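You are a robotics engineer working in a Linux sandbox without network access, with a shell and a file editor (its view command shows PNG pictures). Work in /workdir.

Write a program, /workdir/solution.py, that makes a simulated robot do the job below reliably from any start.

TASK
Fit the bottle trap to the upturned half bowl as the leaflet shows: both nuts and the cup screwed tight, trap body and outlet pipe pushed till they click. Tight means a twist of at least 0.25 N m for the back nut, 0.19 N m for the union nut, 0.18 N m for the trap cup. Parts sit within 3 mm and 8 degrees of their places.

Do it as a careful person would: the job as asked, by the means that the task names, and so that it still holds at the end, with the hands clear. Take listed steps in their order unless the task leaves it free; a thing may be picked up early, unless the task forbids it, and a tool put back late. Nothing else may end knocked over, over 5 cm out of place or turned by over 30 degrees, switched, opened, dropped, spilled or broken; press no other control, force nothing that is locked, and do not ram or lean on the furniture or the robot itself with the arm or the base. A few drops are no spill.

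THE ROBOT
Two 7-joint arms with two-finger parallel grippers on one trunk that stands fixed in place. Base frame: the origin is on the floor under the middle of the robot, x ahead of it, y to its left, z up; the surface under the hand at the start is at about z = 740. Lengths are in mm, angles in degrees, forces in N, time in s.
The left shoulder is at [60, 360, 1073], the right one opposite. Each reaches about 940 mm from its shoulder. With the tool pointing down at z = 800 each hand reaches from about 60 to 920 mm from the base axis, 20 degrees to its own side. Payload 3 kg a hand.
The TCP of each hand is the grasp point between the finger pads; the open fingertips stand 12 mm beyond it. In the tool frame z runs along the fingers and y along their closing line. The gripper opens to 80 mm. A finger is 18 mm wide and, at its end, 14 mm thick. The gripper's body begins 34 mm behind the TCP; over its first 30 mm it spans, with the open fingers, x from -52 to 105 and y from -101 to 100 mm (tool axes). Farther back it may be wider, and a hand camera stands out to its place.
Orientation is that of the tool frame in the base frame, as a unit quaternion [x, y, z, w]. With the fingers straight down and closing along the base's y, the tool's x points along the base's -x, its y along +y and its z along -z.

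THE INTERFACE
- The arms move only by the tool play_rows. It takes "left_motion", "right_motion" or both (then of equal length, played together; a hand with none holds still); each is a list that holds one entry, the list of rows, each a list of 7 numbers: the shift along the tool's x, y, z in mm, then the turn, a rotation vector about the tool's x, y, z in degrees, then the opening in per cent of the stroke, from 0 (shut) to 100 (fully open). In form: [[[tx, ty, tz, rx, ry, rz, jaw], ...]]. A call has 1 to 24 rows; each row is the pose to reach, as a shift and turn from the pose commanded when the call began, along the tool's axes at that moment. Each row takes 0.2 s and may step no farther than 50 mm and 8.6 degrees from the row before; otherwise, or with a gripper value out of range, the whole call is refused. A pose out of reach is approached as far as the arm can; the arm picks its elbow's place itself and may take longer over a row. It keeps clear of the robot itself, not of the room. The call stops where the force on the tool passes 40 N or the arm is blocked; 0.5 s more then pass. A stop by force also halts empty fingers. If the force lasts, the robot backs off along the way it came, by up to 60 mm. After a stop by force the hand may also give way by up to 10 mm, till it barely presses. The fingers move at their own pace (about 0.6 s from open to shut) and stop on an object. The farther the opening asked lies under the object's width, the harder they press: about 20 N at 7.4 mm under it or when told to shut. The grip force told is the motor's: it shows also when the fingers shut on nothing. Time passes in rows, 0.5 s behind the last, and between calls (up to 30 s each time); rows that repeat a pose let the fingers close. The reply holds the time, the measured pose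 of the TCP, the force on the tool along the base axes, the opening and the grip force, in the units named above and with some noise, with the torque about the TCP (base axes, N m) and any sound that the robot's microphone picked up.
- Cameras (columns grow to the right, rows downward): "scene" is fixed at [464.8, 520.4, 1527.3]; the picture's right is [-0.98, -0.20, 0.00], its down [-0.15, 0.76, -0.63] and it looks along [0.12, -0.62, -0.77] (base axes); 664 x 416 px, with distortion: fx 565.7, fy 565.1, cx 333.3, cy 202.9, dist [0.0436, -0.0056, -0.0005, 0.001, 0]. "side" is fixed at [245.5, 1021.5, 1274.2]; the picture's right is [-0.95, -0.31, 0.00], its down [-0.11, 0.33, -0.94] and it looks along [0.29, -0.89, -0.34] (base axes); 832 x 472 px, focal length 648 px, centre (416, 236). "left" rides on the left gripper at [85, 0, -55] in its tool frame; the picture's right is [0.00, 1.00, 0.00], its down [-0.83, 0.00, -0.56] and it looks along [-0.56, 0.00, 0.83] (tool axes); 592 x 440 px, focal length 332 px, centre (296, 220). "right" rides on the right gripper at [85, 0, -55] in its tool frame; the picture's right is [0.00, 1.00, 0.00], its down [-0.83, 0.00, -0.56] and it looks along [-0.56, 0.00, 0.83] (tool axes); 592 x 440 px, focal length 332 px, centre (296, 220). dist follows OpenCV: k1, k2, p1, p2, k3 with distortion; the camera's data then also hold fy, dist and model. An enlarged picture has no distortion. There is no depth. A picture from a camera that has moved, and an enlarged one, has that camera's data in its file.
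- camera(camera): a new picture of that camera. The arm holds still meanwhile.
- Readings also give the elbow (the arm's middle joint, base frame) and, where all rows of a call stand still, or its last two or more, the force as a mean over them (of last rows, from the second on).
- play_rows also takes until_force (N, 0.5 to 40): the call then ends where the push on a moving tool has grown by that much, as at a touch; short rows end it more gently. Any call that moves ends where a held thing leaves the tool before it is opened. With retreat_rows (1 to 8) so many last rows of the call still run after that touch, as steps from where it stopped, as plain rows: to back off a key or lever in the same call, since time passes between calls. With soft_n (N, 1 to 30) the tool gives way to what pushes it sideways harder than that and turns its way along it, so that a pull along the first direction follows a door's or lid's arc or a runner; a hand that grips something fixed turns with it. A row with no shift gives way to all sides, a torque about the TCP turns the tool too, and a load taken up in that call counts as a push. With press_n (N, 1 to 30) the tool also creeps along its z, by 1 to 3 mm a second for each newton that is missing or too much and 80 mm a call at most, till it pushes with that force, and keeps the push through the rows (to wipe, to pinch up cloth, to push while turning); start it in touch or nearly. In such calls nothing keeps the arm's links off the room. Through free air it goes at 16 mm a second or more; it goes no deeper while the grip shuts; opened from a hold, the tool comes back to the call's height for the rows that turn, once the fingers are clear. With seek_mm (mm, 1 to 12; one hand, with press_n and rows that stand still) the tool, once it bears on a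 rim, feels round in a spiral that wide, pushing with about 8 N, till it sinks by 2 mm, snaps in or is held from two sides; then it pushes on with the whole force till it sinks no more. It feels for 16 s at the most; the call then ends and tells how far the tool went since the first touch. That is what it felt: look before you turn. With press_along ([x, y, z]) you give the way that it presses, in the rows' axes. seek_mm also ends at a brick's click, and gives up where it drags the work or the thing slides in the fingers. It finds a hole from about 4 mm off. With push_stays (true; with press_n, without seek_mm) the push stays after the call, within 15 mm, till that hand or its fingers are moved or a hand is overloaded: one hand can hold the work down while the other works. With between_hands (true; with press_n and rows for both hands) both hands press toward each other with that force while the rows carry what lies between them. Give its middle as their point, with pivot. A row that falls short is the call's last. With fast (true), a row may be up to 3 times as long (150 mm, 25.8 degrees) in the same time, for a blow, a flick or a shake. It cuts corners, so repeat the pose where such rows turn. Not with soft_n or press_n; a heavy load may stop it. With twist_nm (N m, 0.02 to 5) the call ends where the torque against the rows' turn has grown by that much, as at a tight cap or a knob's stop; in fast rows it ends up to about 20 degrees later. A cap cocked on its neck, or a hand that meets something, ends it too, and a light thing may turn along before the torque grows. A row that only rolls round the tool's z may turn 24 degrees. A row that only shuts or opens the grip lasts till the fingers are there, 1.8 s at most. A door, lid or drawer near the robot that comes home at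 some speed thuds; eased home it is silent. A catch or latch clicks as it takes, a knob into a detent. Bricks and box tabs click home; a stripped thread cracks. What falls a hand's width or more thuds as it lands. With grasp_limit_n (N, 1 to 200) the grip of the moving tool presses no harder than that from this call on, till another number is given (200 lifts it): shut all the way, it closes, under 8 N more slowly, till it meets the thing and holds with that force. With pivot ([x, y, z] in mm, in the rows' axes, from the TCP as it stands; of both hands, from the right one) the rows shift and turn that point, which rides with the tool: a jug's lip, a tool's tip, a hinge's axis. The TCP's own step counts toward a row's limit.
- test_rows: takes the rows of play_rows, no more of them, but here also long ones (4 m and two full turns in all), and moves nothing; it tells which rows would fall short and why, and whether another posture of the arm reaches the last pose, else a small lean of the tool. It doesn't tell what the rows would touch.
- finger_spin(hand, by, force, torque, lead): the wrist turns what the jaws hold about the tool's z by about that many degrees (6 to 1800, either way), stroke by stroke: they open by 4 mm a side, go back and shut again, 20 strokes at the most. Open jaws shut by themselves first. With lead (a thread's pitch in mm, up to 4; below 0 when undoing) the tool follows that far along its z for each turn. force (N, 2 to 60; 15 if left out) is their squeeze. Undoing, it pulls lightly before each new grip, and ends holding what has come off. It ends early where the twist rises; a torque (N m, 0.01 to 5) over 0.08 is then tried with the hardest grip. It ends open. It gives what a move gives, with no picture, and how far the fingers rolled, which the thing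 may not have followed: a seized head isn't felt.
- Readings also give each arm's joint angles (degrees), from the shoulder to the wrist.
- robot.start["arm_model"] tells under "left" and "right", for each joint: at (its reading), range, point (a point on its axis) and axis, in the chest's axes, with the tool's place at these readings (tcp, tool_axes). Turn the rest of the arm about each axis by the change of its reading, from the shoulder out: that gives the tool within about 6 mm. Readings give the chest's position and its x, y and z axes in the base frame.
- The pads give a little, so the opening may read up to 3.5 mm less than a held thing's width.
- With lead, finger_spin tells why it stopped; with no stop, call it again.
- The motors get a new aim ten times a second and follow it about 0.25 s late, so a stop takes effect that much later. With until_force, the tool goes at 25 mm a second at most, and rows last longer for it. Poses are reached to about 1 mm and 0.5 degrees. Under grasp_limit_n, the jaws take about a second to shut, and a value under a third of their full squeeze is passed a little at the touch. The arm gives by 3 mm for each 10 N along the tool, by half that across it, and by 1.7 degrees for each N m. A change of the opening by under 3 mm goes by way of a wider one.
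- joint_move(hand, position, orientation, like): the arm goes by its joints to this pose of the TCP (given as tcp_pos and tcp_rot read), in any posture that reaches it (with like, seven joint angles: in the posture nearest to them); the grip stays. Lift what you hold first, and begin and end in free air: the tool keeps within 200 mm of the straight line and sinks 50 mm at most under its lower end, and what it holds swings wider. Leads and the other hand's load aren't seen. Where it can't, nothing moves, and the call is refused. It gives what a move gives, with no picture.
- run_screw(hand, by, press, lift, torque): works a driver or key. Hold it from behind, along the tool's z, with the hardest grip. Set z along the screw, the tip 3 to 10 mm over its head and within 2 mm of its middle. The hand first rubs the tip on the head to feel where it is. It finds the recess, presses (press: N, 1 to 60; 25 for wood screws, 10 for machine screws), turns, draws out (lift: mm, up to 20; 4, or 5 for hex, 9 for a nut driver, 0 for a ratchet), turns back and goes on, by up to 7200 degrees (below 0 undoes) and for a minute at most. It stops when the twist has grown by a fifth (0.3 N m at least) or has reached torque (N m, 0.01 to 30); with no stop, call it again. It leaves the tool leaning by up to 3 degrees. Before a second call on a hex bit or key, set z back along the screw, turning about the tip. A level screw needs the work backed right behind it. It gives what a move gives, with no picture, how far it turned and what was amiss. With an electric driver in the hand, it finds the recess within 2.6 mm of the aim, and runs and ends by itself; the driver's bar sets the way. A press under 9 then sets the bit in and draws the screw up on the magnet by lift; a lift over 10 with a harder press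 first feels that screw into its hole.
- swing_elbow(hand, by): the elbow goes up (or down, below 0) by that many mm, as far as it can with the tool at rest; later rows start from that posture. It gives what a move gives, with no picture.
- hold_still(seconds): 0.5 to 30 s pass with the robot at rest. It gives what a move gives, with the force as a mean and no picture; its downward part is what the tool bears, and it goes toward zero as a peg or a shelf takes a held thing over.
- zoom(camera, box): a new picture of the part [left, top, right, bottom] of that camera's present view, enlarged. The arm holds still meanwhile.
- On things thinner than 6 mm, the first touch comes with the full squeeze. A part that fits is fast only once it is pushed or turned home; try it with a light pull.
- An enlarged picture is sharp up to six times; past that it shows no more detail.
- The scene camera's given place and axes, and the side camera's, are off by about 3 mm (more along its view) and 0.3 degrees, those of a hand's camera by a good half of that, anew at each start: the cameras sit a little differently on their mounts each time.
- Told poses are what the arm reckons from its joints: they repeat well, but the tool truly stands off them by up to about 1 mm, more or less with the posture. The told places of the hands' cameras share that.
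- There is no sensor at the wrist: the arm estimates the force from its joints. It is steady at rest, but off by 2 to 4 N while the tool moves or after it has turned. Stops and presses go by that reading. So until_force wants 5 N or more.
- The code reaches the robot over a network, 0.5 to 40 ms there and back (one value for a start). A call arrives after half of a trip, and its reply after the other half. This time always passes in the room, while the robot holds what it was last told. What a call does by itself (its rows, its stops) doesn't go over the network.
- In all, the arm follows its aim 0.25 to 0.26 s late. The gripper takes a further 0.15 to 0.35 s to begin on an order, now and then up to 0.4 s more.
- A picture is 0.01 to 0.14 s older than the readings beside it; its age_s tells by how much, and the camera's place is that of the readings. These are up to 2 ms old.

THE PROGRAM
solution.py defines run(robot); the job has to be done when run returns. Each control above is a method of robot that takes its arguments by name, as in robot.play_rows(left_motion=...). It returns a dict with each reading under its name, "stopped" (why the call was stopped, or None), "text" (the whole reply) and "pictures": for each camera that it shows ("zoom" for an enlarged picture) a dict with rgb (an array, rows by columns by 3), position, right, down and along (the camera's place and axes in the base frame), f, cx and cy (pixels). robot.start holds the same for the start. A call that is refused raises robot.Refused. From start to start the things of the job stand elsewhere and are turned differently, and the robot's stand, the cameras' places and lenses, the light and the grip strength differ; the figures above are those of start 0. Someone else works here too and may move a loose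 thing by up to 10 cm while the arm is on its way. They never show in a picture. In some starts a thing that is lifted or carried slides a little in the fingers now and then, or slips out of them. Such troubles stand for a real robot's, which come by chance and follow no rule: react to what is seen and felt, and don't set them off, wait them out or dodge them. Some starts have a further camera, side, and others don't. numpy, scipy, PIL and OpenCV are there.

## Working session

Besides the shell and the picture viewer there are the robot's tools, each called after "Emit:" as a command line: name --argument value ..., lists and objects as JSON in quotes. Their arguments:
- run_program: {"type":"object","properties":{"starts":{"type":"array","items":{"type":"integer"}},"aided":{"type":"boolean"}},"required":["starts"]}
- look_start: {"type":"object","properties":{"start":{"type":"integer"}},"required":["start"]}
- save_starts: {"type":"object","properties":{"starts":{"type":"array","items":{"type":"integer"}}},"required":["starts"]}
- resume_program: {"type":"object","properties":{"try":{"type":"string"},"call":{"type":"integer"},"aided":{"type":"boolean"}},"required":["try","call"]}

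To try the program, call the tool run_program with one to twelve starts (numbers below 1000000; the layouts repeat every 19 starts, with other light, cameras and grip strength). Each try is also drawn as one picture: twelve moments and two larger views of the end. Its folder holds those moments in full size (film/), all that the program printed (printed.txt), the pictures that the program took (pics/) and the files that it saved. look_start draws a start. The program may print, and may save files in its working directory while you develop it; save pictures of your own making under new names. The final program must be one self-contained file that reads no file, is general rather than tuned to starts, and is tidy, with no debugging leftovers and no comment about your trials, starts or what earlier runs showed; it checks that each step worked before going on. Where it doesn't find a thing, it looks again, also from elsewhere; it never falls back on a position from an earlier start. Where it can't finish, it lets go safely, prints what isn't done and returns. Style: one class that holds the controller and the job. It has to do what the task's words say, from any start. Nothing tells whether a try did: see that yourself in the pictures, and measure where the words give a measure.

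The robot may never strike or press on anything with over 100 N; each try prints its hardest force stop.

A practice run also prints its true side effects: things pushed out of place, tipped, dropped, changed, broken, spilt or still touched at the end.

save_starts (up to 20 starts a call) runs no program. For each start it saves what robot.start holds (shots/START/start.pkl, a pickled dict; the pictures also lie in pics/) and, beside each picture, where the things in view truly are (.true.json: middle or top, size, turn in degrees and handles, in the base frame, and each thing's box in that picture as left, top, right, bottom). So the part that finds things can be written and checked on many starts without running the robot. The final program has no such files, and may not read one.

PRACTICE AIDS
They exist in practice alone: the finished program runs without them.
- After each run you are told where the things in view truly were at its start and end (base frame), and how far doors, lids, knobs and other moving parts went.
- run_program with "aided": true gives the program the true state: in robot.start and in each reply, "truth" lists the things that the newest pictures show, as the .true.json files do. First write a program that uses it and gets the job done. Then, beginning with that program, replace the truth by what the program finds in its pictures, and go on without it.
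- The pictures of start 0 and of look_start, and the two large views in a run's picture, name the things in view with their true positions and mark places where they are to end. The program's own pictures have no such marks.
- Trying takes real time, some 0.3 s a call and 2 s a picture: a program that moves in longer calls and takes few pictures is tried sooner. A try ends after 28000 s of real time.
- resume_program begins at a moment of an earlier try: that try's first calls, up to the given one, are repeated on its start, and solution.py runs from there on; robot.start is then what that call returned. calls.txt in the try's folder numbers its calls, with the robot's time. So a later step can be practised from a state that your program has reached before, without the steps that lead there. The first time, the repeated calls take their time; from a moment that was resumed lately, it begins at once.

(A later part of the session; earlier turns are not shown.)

```bash
cd /workdir; ls; ls dev runs; cat dev/vis.py; cat dev/proto.py
```

```text
dev
pics
runs
shots
solution.py
start0
tab.py
dev:
base.py
k1.py
kin.py
mont.py
p1.py
p2.py
p3.py
p4.py
p5.py
proto.py
run1.py
run2.py
run3.py
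run4.py
run5.py
run6.py
run7.py
shapes_try.py
v.png
v2.png
v3.png
vis.py

runs:
002_start1
003_start0
004_start0
005_start0
006_start11
007_start0
008_start0
009_start0
010_start0
011_start0
012_start0
013_start0
014_start0
015_start0
016_start0
017_start0
018_start0
019_start0
020_start0
import numpy as np, cv2
from scipy.spatial.transform import Rotation as Rot

def torus(r, t):
    return [(r + t * np.cos(a), t + t * np.sin(a)) for a in np.radians(np.arange(-75, 285, 30))]

# outlines (radius, height), counter-clockwise, of the turned pieces of each part, with their x offset
SHAPES = {
    'rubber washer': [(0, [(24, 0), (30, 0), (30, 5), (24, 5)])],
    'fibre washer': [(0, [(24, 0), (30, 0), (30, 3), (24, 3)])],
    'cup seal': [(0, torus(26.8, 1.55))],
    'back nut': [(0, [(24, 0), (30, 0), (30, 2), (28.5, 2), (28.5, 14), (24, 14)])],
    'flanged seal': [(0, [(13, 0), (17.7, 0), (18.5, .8), (18.5, 8), (22.4, 8), (22.4, 11), (15.5, 11), (15.5, 16.2), (14.7, 17), (13, 17)])],
    'flanged tailpiece': [(0, [(16, 0), (22.4, 0), (22.4, 2), (19, 2), (19, 61.2), (18.2, 62), (16, 62)])],
    'union nut': [(0, [(24, 0), (28.2, 0), (28.2, 21), (19.5, 21), (19.5, 18), (24, 18)])],
    'trap body': [(0, [(19.5, 0), (23, 0), (23, 20), (28, 20), (28, 63), (25, 63), (25, 74.2), (24.2, 75), (22, 75), (22, 50), (19.5, 50)]),
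                  (57, [(0, 35), (10, 36.5), (17, 43), (19.3, 52), (19.3, 75), (16.3, 75), (16.3, 55), (0, 55)])],
    'dip tube': [(0, [(15, 0), (17.2, 0), (18, .8), (18, 67.2), (17.2, 68), (15, 68)])],
    'trap cup': [(0, [(25.5, 0), (29.3, 0), (29.3, 12), (28, 12), (28, 45), (26.5, 47), (0, 47), (0, 44), (25.5, 44)])],
    'outlet pipe': [(0, [(13.5, 0), (15.2, 0), (16, .8), (16, 74.2), (15.2, 75), (13.5, 75)])],
    'waste': [(0, [(19, 0), (23.5, 0), (23.5, 35.1), (22.6, 36), (19.9, 36), (19, 35.1)])],
}
SHAPES['back nut']=[(0,[(23.9,0),(30,0),(30,3),(28.4,3),(28.4,14),(23.9,14)])]
SHAPES['flanged seal']=[(0, [(13, 0), (17.7, 0), (18.5, .8), (18.5, 9), (22.4, 9), (22.4, 11), (15.5, 11), (15.5, 16), (14.6, 16.9), (13, 16.9)])]
SHAPES['union nut']=[(0, [(24, 0), (28.1, 0), (28.1, 21.2), (19.5, 21.2), (19.5, 17.8), (24, 17.8)])]
SHAPES['trap cup']=[(0,[(25.7, 0), (29.2, 0), (29.2, 14), (28.4, 14), (28.4, 40.2), (27.3, 44), (0, 47), (0, 43), (25.7, 40)])]
SHAPES['trap body']=[(0, [(19.4, 0), (24.2, 0), (24.2, 25), (28.5, 25), (28.5, 62.3), (25.1, 62.3), (25.1, 74.7), (21.9, 74.7), (21.9, 60.3), (24,60.3),(24,30),(19.4, 24)]),
                  (57, [(0, 24), (10, 26), (16, 32), (18.7, 38), (19.2, 57), (19.2, 73), (17.2,73),(16.35, 72.2), (16.35, 57), (0, 57)])]
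_CELL = 0.25
_RASTER = {}
def raster(outline):
    key = tuple(map(tuple, outline))
    if key not in _RASTER:
        pts = np.array(outline, float)
        r, z = np.meshgrid((np.arange(int(pts[:, 0].max() / _CELL) + 2) + .5) * _CELL, (np.arange(int(pts[:, 1].max() / _CELL) + 2) + .5) * _CELL, indexing='ij')
        inside = np.zeros(r.shape, bool)
        for a, b in zip(pts, np.roll(pts, -1, 0)):
            if a[1] != b[1]:
                inside ^= ((a[1] > z) != (b[1] > z)) & (r < a[0] + (z - a[1]) * (b[0] - a[0]) / (b[1] - a[1]))
        _RASTER[key] = inside
    return _RASTER[key]

def hidden(points, eye, shape):
    """Which points (in the part's frame) the part hides from the eye."""
    ray = eye - points
    ray /= np.linalg.norm(ray, axis=1, keepdims=True)
    out = np.zeros(len(points), bool)
    for x0, outline in shape:
        grid = raster(outline)
        mid = np.array([x0, 0, grid.shape[1] * _CELL / 2])
        size = np.hypot(grid.shape[0], grid.shape[1] / 2) * _CELL
        t = np.maximum(((mid - points) * ray).sum(1)[:, None] + np.arange(-size, size, 0.8), 0.6)
        q = points[:, None] + t[..., None] * ray[:, None]
        i = (np.hypot(q[..., 0] - x0, q[..., 1]) / _CELL).astype(int)
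        j = np.floor(q[..., 2] / _CELL).astype(int)
        out |= (grid[np.minimum(i, grid.shape[0] - 1), np.clip(j, 0, grid.shape[1] - 1)] & (j >= 0)).any(1)
    return out

def model_edges(shape, eye, spacing=1.5):
    """Points, tangents and weights of the edges that the eye sees (all in the part's frame)."""
    P, T, W, N = [], [], [], []
    for x0, outline in shape:
        pts = np.array(outline, float); o = np.array([x0, 0, 0.]); e = eye - o
        d = np.roll(pts, -1, 0) - pts
        n = np.stack([d[:, 1], -d[:, 0]], 1) / np.linalg.norm(d, axis=1, keepdims=True)
        for k, (r, z) in enumerate(pts):
            n1, n2 = n[k - 1], n[k]
            if r > 1:
                a = np.linspace(0, 2 * np.pi, int(2 * np.pi * r / spacing), endpoint=False)
                c, s = np.cos(a), np.sin(a)
                out = e[0] * c + e[1] * s - r
                f1, f2 = n1[0] * out + n1[1] * (e[2] - z) > 0, n2[0] * out + n2[1] * (e[2] - z) > 0
                convex = n1[0] * n2[1] - n1[1] * n2[0] > 0
                bend = n1 @ n2
                w = np.where(f1 != f2, 1.0 * convex, f1 * (0 if bend > .8 else .3 if bend > .3 else 1.0 if convex else .4))
                m = (n1 + n2) / np.linalg.norm(n1 + n2); keep = w > 0
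                P.append((o + np.stack([r * c, r * s, np.full_like(c, z)], 1))[keep]); T.append(np.stack([-s, c, 0 * c], 1)[keep]); W.append(w[keep])
                N.append(np.stack([m[0] * c, m[0] * s, np.full_like(c, m[1])], 1)[keep])
            length = np.linalg.norm(d[k])
            if n2[0] > .3 and length > 4:
                cosine = (r - n2[1] / n2[0] * (e[2] - z)) / max(np.hypot(e[0], e[1]), 1e-6)
                if abs(cosine) < 1:
                    t = np.linspace(0, 1, int(length / spacing) + 2)[1:-1, None]
                    for a in np.arctan2(e[1], e[0]) + np.array([-1, 1]) * np.arccos(cosine):
                        lift = np.array([[np.cos(a), np.sin(a), 0], [0, 0, 1]])
                        P.append(o + (pts[k] + t * d[k]) @ lift); T.append(np.tile(d[k] / length @ lift, (len(t), 1))); W.append(np.ones(len(t))); N.append(np.tile(n2 @ lift, (len(t), 1)))
    P, T, W, N = map(np.concatenate, (P, T, W, N))
    keep = ~hidden(P + 0.35 * N, eye, shape)
    return P[keep], T[keep], W[keep]

def project(view, P):
    q = (P - view['eye']) @ view['axes']
    return q[..., :2] / np.maximum(q[..., 2:], 1) * view['f'] + view['centre']

def sample(image, uv):
    flat = uv.reshape(-1, 2).astype(np.float32); n = len(flat)
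    flat = np.concatenate([flat, np.zeros((-n % 1000, 2), np.float32)]).reshape(-1, 1000, 2)
    out = cv2.remap(image, flat, None, cv2.INTER_LINEAR, borderMode=cv2.BORDER_CONSTANT)
    return out.reshape(-1, *image.shape[2:])[:n].reshape(*uv.shape[:-1], *image.shape[2:])

def make_view(pic):
    v = dict(rgb=pic['rgb'], eye=np.array(pic['position'], float), axes=Rot.from_matrix(np.stack([pic['right'], pic['down'], pic['along']], 1)).as_matrix(), f=pic['f'], centre=np.array([pic['cx'], pic['cy']]) - .5)
    tone = cv2.GaussianBlur(np.sqrt(pic['rgb'].astype(np.float32) + 8), (0, 0), 1.1)
    v['gx'], v['gy'] = cv2.Sobel(tone, -1, 1, 0, scale=1 / 8), cv2.Sobel(tone, -1, 0, 1, scale=1 / 8)
    v['noise'] = max(float(np.median(np.sqrt((v['gx']**2 + v['gy']**2).sum(2)))), 0.02)
    v['free'] = np.zeros(tone.shape[:2], np.float32); v['free'][3:-3, 3:-3] = 1
    return v

def fit(shape, views, pos, rot, sigma, windows=(2.5, 1.5, .8, .5, .35, .35), debug=None):
    """Refine a pose. sigma: prior of shift (mm) and turn (degrees) about base axes."""
    pos0 = pos = np.array(pos, float); rot0 = rot
    prior = np.diag(1 / np.maximum(np.r_[sigma[:3], np.radians(sigma[3:])], 1e-6)**2)
    for it, window in enumerate(windows):
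        if it in (0, 2):
            edges = [model_edges(shape, rot.T @ (v['eye'] - pos)) for v in views]
        J, E, Wt, found, total, dbg = [], [], [], 0, 1e-9, []
        for v, (P, T, W) in zip(views, edges):
            arm = P @ rot.T; X = pos + arm
            uv = project(v, X); t = project(v, X + T @ rot.T * .1) - uv
            n = np.stack([-t[:, 1], t[:, 0]], 1); n /= np.linalg.norm(n, axis=1, keepdims=True) + 1e-12
            ok = sample(v['free'], uv) > .99
            if ok.sum() < 5: continue
            arm, X, uv, n, W = arm[ok], X[ok], uv[ok], n[ok], W[ok]
            scale = v['f'] / np.linalg.norm(X - v['eye'], axis=1).mean()
            reach = max(window * scale, 1.5)
            s = np.arange(-np.ceil(reach) - 1, np.ceil(reach) + 1.1, .5)
            line = uv[:, None] + s[:, None] * n[:, None]
            gx, gy = sample(v['gx'], line), sample(v['gy'], line)
            g = np.linalg.norm(gx * n[:, None, :1] + gy * n[:, None, 1:], axis=2)
            across = np.linalg.norm(gx * n[:, None, 1:] - gy * n[:, None, :1], axis=2)
            mid = g[:, 1:-1]
            strength = mid / (mid + 5 * v['noise']) * ((mid >= g[:, :-2]) & (mid > g[:, 2:]) & (mid > 2 * across[:, 1:-1]) & (mid > 2 * v['noise']))
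            k = np.argmax(strength * np.exp(-.5 * (s[1:-1] / reach)**2), 1); i = np.arange(len(k))
            a, b, c = g[i, k], g[i, k + 1], g[i, k + 2]
            e = (s[k + 1] + .25 * (a - c) / np.minimum(a - 2 * b + c, -1e-9)) / scale
            G = np.stack([((project(v, X + .1 * d) - uv) * n).sum(1) / (.1 * scale) for d in np.eye(3)], 1)
            J.append(np.hstack([G, np.cross(arm, G)])); E.append(np.where(strength[i, k] > 0, e, 0)); Wt.append(W * strength[i, k])
            found += (W * (strength[i, k] > 0) * (abs(e) < max(.3, 1.2 / scale))).sum(); total += W.sum()
            dbg.append((v, uv, np.where(strength[i, k] > 0, e, 9), W))
        if not J: return dict(pos=pos, rot=rot, score=0, info=np.zeros((6, 6)), seen=0)
        J, E, Wt = np.concatenate(J), np.concatenate(E), np.concatenate(Wt)
        now = np.r_[pos - pos0, Rot.from_matrix(rot @ rot0.T).as_rotvec()]
        step = np.zeros(6)
        for _ in range(5):
            w = Wt / (1 + ((E - J @ step) / (.4 * window))**2)**2 / 0.4**2
            info = J.T @ (w[:, None] * J)
            step = np.linalg.solve(info + prior, J.T @ (w * E) - prior @ now)
        pos = pos + step[:3]; rot = Rot.from_rotvec(step[3:]).as_matrix() @ rot
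    if debug is not None: debug.extend(dbg)
    return dict(pos=pos, rot=rot, score=found / total, info=info, seen=total)

def flow(view, blur):
    """Edge directions as doubled angles, each edge counting about one, spread over blur pixels."""
    gx, gy = view['gx'], view['gy']
    a, b = (gx * gx - gy * gy).sum(2), 2 * (gx * gy).sum(2)
    m = np.hypot(a, b)
    ridge = np.sqrt(m) >= .7 * cv2.dilate(np.sqrt(m), np.ones((5, 5)))
    w = ridge * view['free'] / (m + (4 * view['noise'])**2)
    return cv2.GaussianBlur(np.dstack([a * w, b * w]).astype(np.float32), (0, 0), blur)

def coarse(shape, views, pos, rot, shifts, blur=.6):
    """The scores of the part moved by each of the shifts."""
    score = np.zeros(len(shifts)); total = 1e-9
    for v in views:
        P, T, W = model_edges(shape, rot.T @ (v['eye'] - pos), 3.0)
        X = pos + P @ rot.T; uv = project(v, X); t = project(v, X + T @ rot.T * .1) - uv
        a = 2 * np.arctan2(t[:, 0], -t[:, 1])
        field = flow(v, max(.7, blur * v['f'] / np.linalg.norm(pos - v['eye'])))
        f = sample(field, project(v, X + shifts[:, None]))
        score += (f[..., 0] * np.cos(a) + f[..., 1] * np.sin(a)) @ W; total += W.sum()
    return score / total

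def grid(*axes):
    return np.stack(np.meshgrid(*axes, indexing='ij'), -1).reshape(-1, len(axes)).astype(float)

def draw(dbg):
    v, uv, e, W = dbg
    im = cv2.resize(v['rgb'], None, fx=1.5, fy=1.5, interpolation=cv2.INTER_CUBIC).copy()
    for (x, y), d, w in zip((uv + .5) * 1.5 - .5, e, W):
        cv2.circle(im, (int(x * 16), int(y * 16)), 16, (0, 255, 0) if abs(d) < .2 else (255, 255, 0) if abs(d) < 1 else (255, 0, 255), -1, cv2.LINE_AA, 4)
    return im
from scipy.optimize import least_squares
import pickle
from PIL import Image
np.set_printoptions(suppress=True,precision=2,linewidth=200)
DOWN = np.diag([-1.0, 1.0, -1.0]); UP=np.array([0,0,1.])
def turn(axis,a): return Rot.from_euler(axis,a,degrees=True).as_matrix()
def tool(yaw,lean=0): return turn('z',yaw)@turn('y',lean)@DOWN
_a=np.radians(34.2); CAM=np.array([[0,1,0],[-np.cos(_a),0,-np.sin(_a)],[-np.sin(_a),0,np.cos(_a)]]).T
class P:
    def __init__(s,robot):
        s.r=robot; s.last=robot.start; s.jaw={h:robot.start[h+'_width']/.8 for h in('left','right')}
        s.jaw={h:min(100,j) for h,j in s.jaw.items()}
        s.mount={h:np.zeros(6) for h in s.jaw}; s.n=0
    def tcp(s,h): return np.array(s.last[h+'_tcp_pos'],float), Rot.from_quat(s.last[h+'_tcp_rot']).as_matrix()
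    def rep(s,h,tag):
        r=s.last; p,R=s.tcp(h)
        extra=[l for l in r['text'].split('\n') if not l.startswith(('left_','right_','time','chest','left j','right j'))]
        print(f"  [{r['time']}] {tag}: {p} F {r[h+'_force']} T {r[h+'_wrist_torque']} w {r[h+'_width']} g {r[h+'_gripper_force']} stop {r['stopped']} {extra}")
    def play(s,h,poses,jaw=None,**kw):
        if jaw is not None: s.jaw[h]=jaw
        while poses:
            ch,poses=poses[:24],poses[24:]
            p0,R0=s.tcp(h)
            rows=[[float(x) for x in (*(R0.T@(a-p0)),*Rot.from_matrix(R0.T@b).as_rotvec(degrees=True),s.jaw[h])] for a,b in ch]
            s.last=s.r.play_rows(**{h+'_motion':[rows]},**kw)
            if s.last['stopped']: break
        return s.last
    def move(s,h,p=None,R=None,jaw=None,step=42,astep=7,hold=0,**kw):
        p0,R0=s.tcp(h); p=p0 if p is None else np.array(p,float); R=R0 if R is None else R
        rv=Rot.from_matrix(R0.T@R).as_rotvec(degrees=True)
        n=max(1,int(np.ceil(max(np.linalg.norm(p-p0)/step,np.linalg.norm(rv)/astep))))
        return s.play(h,[(p0+(p-p0)*k/n, R0@Rot.from_rotvec(rv*k/n,degrees=True).as_matrix()) for k in range(1,n+1)]+[(p,R)]*hold,jaw,**kw)
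    def exact(s,h,p,R):
        for k in range(4):
            s.move(h,p,R,hold=2); q,Q=s.tcp(h)
            if np.linalg.norm((q-p)[:2])<.2 and Rot.from_matrix(Q.T@R).magnitude()<.004: break
        s.rep(h,f'exact {k} err {q-p}')
    def grip(s,h,jaw,**kw):
        s.move(h,jaw=jaw,hold=1,**kw); s.move(h,hold=2); s.rep(h,'grip')
    def look(s,h,Pts,half):
        p,R=s.tcp(h); nom=dict(eye=p+R@[85,0,-55],axes=R@CAM,f=332.3,centre=np.array([296,220.]))
        Pts=np.atleast_2d(Pts); uv=project(nom,(Pts[:,None]+half*np.r_[np.eye(3)[:2],-np.eye(3)[:2]]).reshape(-1,3))
        lo,hi=uv.min(0),uv.max(0); k=np.clip(((hi-lo)/[592,440]).max()*1.1,1/6,1); sz=k*np.array([592,440]); lo=np.clip((lo+hi-sz)/2,0,[592,440]-sz)
        pic=s.r.zoom(camera=h,box=[int(x) for x in (*lo,*(lo+sz))])['pictures']['zoom']
        v=make_view(pic); m=s.mount[h]; v['raw']=(p,v['axes'])
        v['eye']=p+v['axes']@(CAM.T@[85,0,-55]+m[:3]); v['axes']=v['axes']@Rot.from_rotvec(m[3:],degrees=True).as_matrix()
        w=s.last[h+'_width']/2
        for sg in(-1,1):
            for box in (((-10,10),(w-.5,w+15),(-9,13)),((-11.5,11.5),(w+7,w+27),(-30,-8))):
                c=grid(*box)*[1,sg,1]
                cv2.fillConvexPoly(v['free'],cv2.convexHull(np.clip(project(v,p+c@R.T),-5000,5000).astype(np.int32)),0)
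        return v
    def locate(s,name,v,pos,rot,sigma,span=4,tag=''):
        sh=grid(np.arange(-span,span+.1,.5),np.arange(-span,span+.1,.5),[0]); sc=coarse(SHAPES[name],[v],pos,rot,sh)
        d=[]; r=fit(SHAPES[name],[v],pos+sh[sc.argmax()],rot,sigma,windows=(1.5,1,.8,.5,.35,.35),debug=d)
        s.n+=1; Image.fromarray(draw(d[0])).rotate(180).save(f'fit_{s.n:02d}_{name.replace(" ","_")}.jpg')
        print(f"  fit{s.n} {tag} {name}: {r['pos']} d {r['pos']-pos} axis {np.degrees(r['rot'][:2,2])} score {r['score']:.2f}")
        return r
    def calibrate(s,h,name,pos,top,yaws):
        obs=[]
        for yaw,dz in zip(yaws,(45,100,45,100)):
            s.move(h,pos+UP*(top+dz),tool(yaw),hold=3)
            v=s.look(h,[pos,pos+UP*top],36); r=s.locate(name,v,pos,np.eye(3),[3,3,3,0,0,0],5)
            q=v['axes'].T@(r['pos']+UP*top-v['eye']); C=np.linalg.inv(r['info'][:3,:3])+np.eye(3)*.1**2
            obs.append((v['eye'],v['axes'],q,np.linalg.cholesky(np.linalg.inv(C)).T))
        def f(x): return np.r_[np.concatenate([L@(e+A@(x[:3]+Rot.from_rotvec(x[3:6],degrees=True).apply(q))-x[6:]) for e,A,q,L in obs]),x[:3]/2.5,x[3:6]/.2,(x[8]-pos[2]-top)/.6]
        r=least_squares(f,np.r_[np.zeros(6),pos+UP*top]); s.mount[h]=r.x[:6]; print('cal',h,list(r.x.round(3)),r.cost)
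    def pick(s,h,name,pos,rot,yaw,tips,width,lean=0,force=None):
        top=max(z for r,z in SHAPES[name][0][1]); R=tool(yaw,lean)
        print('PICK',name)
        p,_=s.tcp(h); zs=max(p[2],s.safe); s.move(h,[p[0],p[1],zs]); s.move(h,[pos[0],pos[1],zs],R,jaw=min(100,(width+12)/.8))
        s.move(h,[pos[0],pos[1],max(pos[2]+top+50,850)],R,hold=3)
        r=s.locate(name,s.look(h,[pos,pos+UP*top],36 if 'body' not in name else 70),pos,rot,[3,3,.5,0,0,5*('body' in name)],tag='pre')
        g=r['pos']+UP*(tips+12)
        s.move(h,g+UP*(top-tips+5),R); s.exact(h,g+UP*(top-tips+3),R)
        s.move(h,g,R,hold=2,until_force=7); s.rep(h,'down')
        s.grip(h,0,**({'grasp_limit_n':force} if force else {})); p,Q=s.tcp(h)
        s.held=(Q.T@(r['pos']-p),Q.T@r['rot']); print('  held',s.held[0])
        s.move(h,p+UP*20,step=10); s.move(h,[p[0],p[1],s.safe+tips+12]); s.rep(h,'lifted')
    def aim(s,h,name,tname,tpos,trot,mouth,R,off=0,ahead=40):
        # mouth: height of the target's top over its foot
        top=max(z for r,z in SHAPES[name][0][1]); T=tpos+trot[:,0]*off+UP*mouth
        p,_=s.tcp(h); goal=T+UP*20-R@s.held[0]; fw=-R[:,0]*[1,1,0]; fw/=np.linalg.norm(fw)
        s.move(h,[p[0],p[1],max(p[2],goal[2])]); s.move(h,goal+fw*ahead,R,hold=3)
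        p,Q=s.tcp(h); pos,rot=p+Q@s.held[0],Q@s.held[1]
        r=s.locate(name,s.look(h,[pos,pos+UP*top],36 if 'body' not in name else 60),pos,rot,[3,3,3,3,3,3*('body' in name)],tag='hand')
        held=(Q.T@(r['pos']-p),Q.T@r['rot']); print('  held',held[0],held[0]-s.held[0])
        t=s.locate(tname,s.look(h,[T-UP*10,T],34 if 'body' not in tname else 60),tpos,trot,[3,3,2,0,0,3*('body' in tname)],tag='target')
        s.held=held; T=t['pos']+t['rot'][:,0]*off+UP*mouth
        g=T-R@held[0]
        s.move(h,g+UP*20,R); s.move(h,g+UP*3,R); s.exact(h,g+UP*2,R)
        return g,t
    def away(s,h,width,dz=60):
        s.grip(h,min(100,(width+10)/.8)); p,R=s.tcp(h); s.move(h,p+UP*dz,step=20)
    def truth(s,*names):
        r=s.r.camera(camera='scene'); r=s.r.hold_still(seconds=.5)
        for t in r.get('truth',[]):
            if t['name'] in names: print('  TRUE',t['name'],t['centre'],t['foot_top_z'],t['yaw'],t['tilt'])
```

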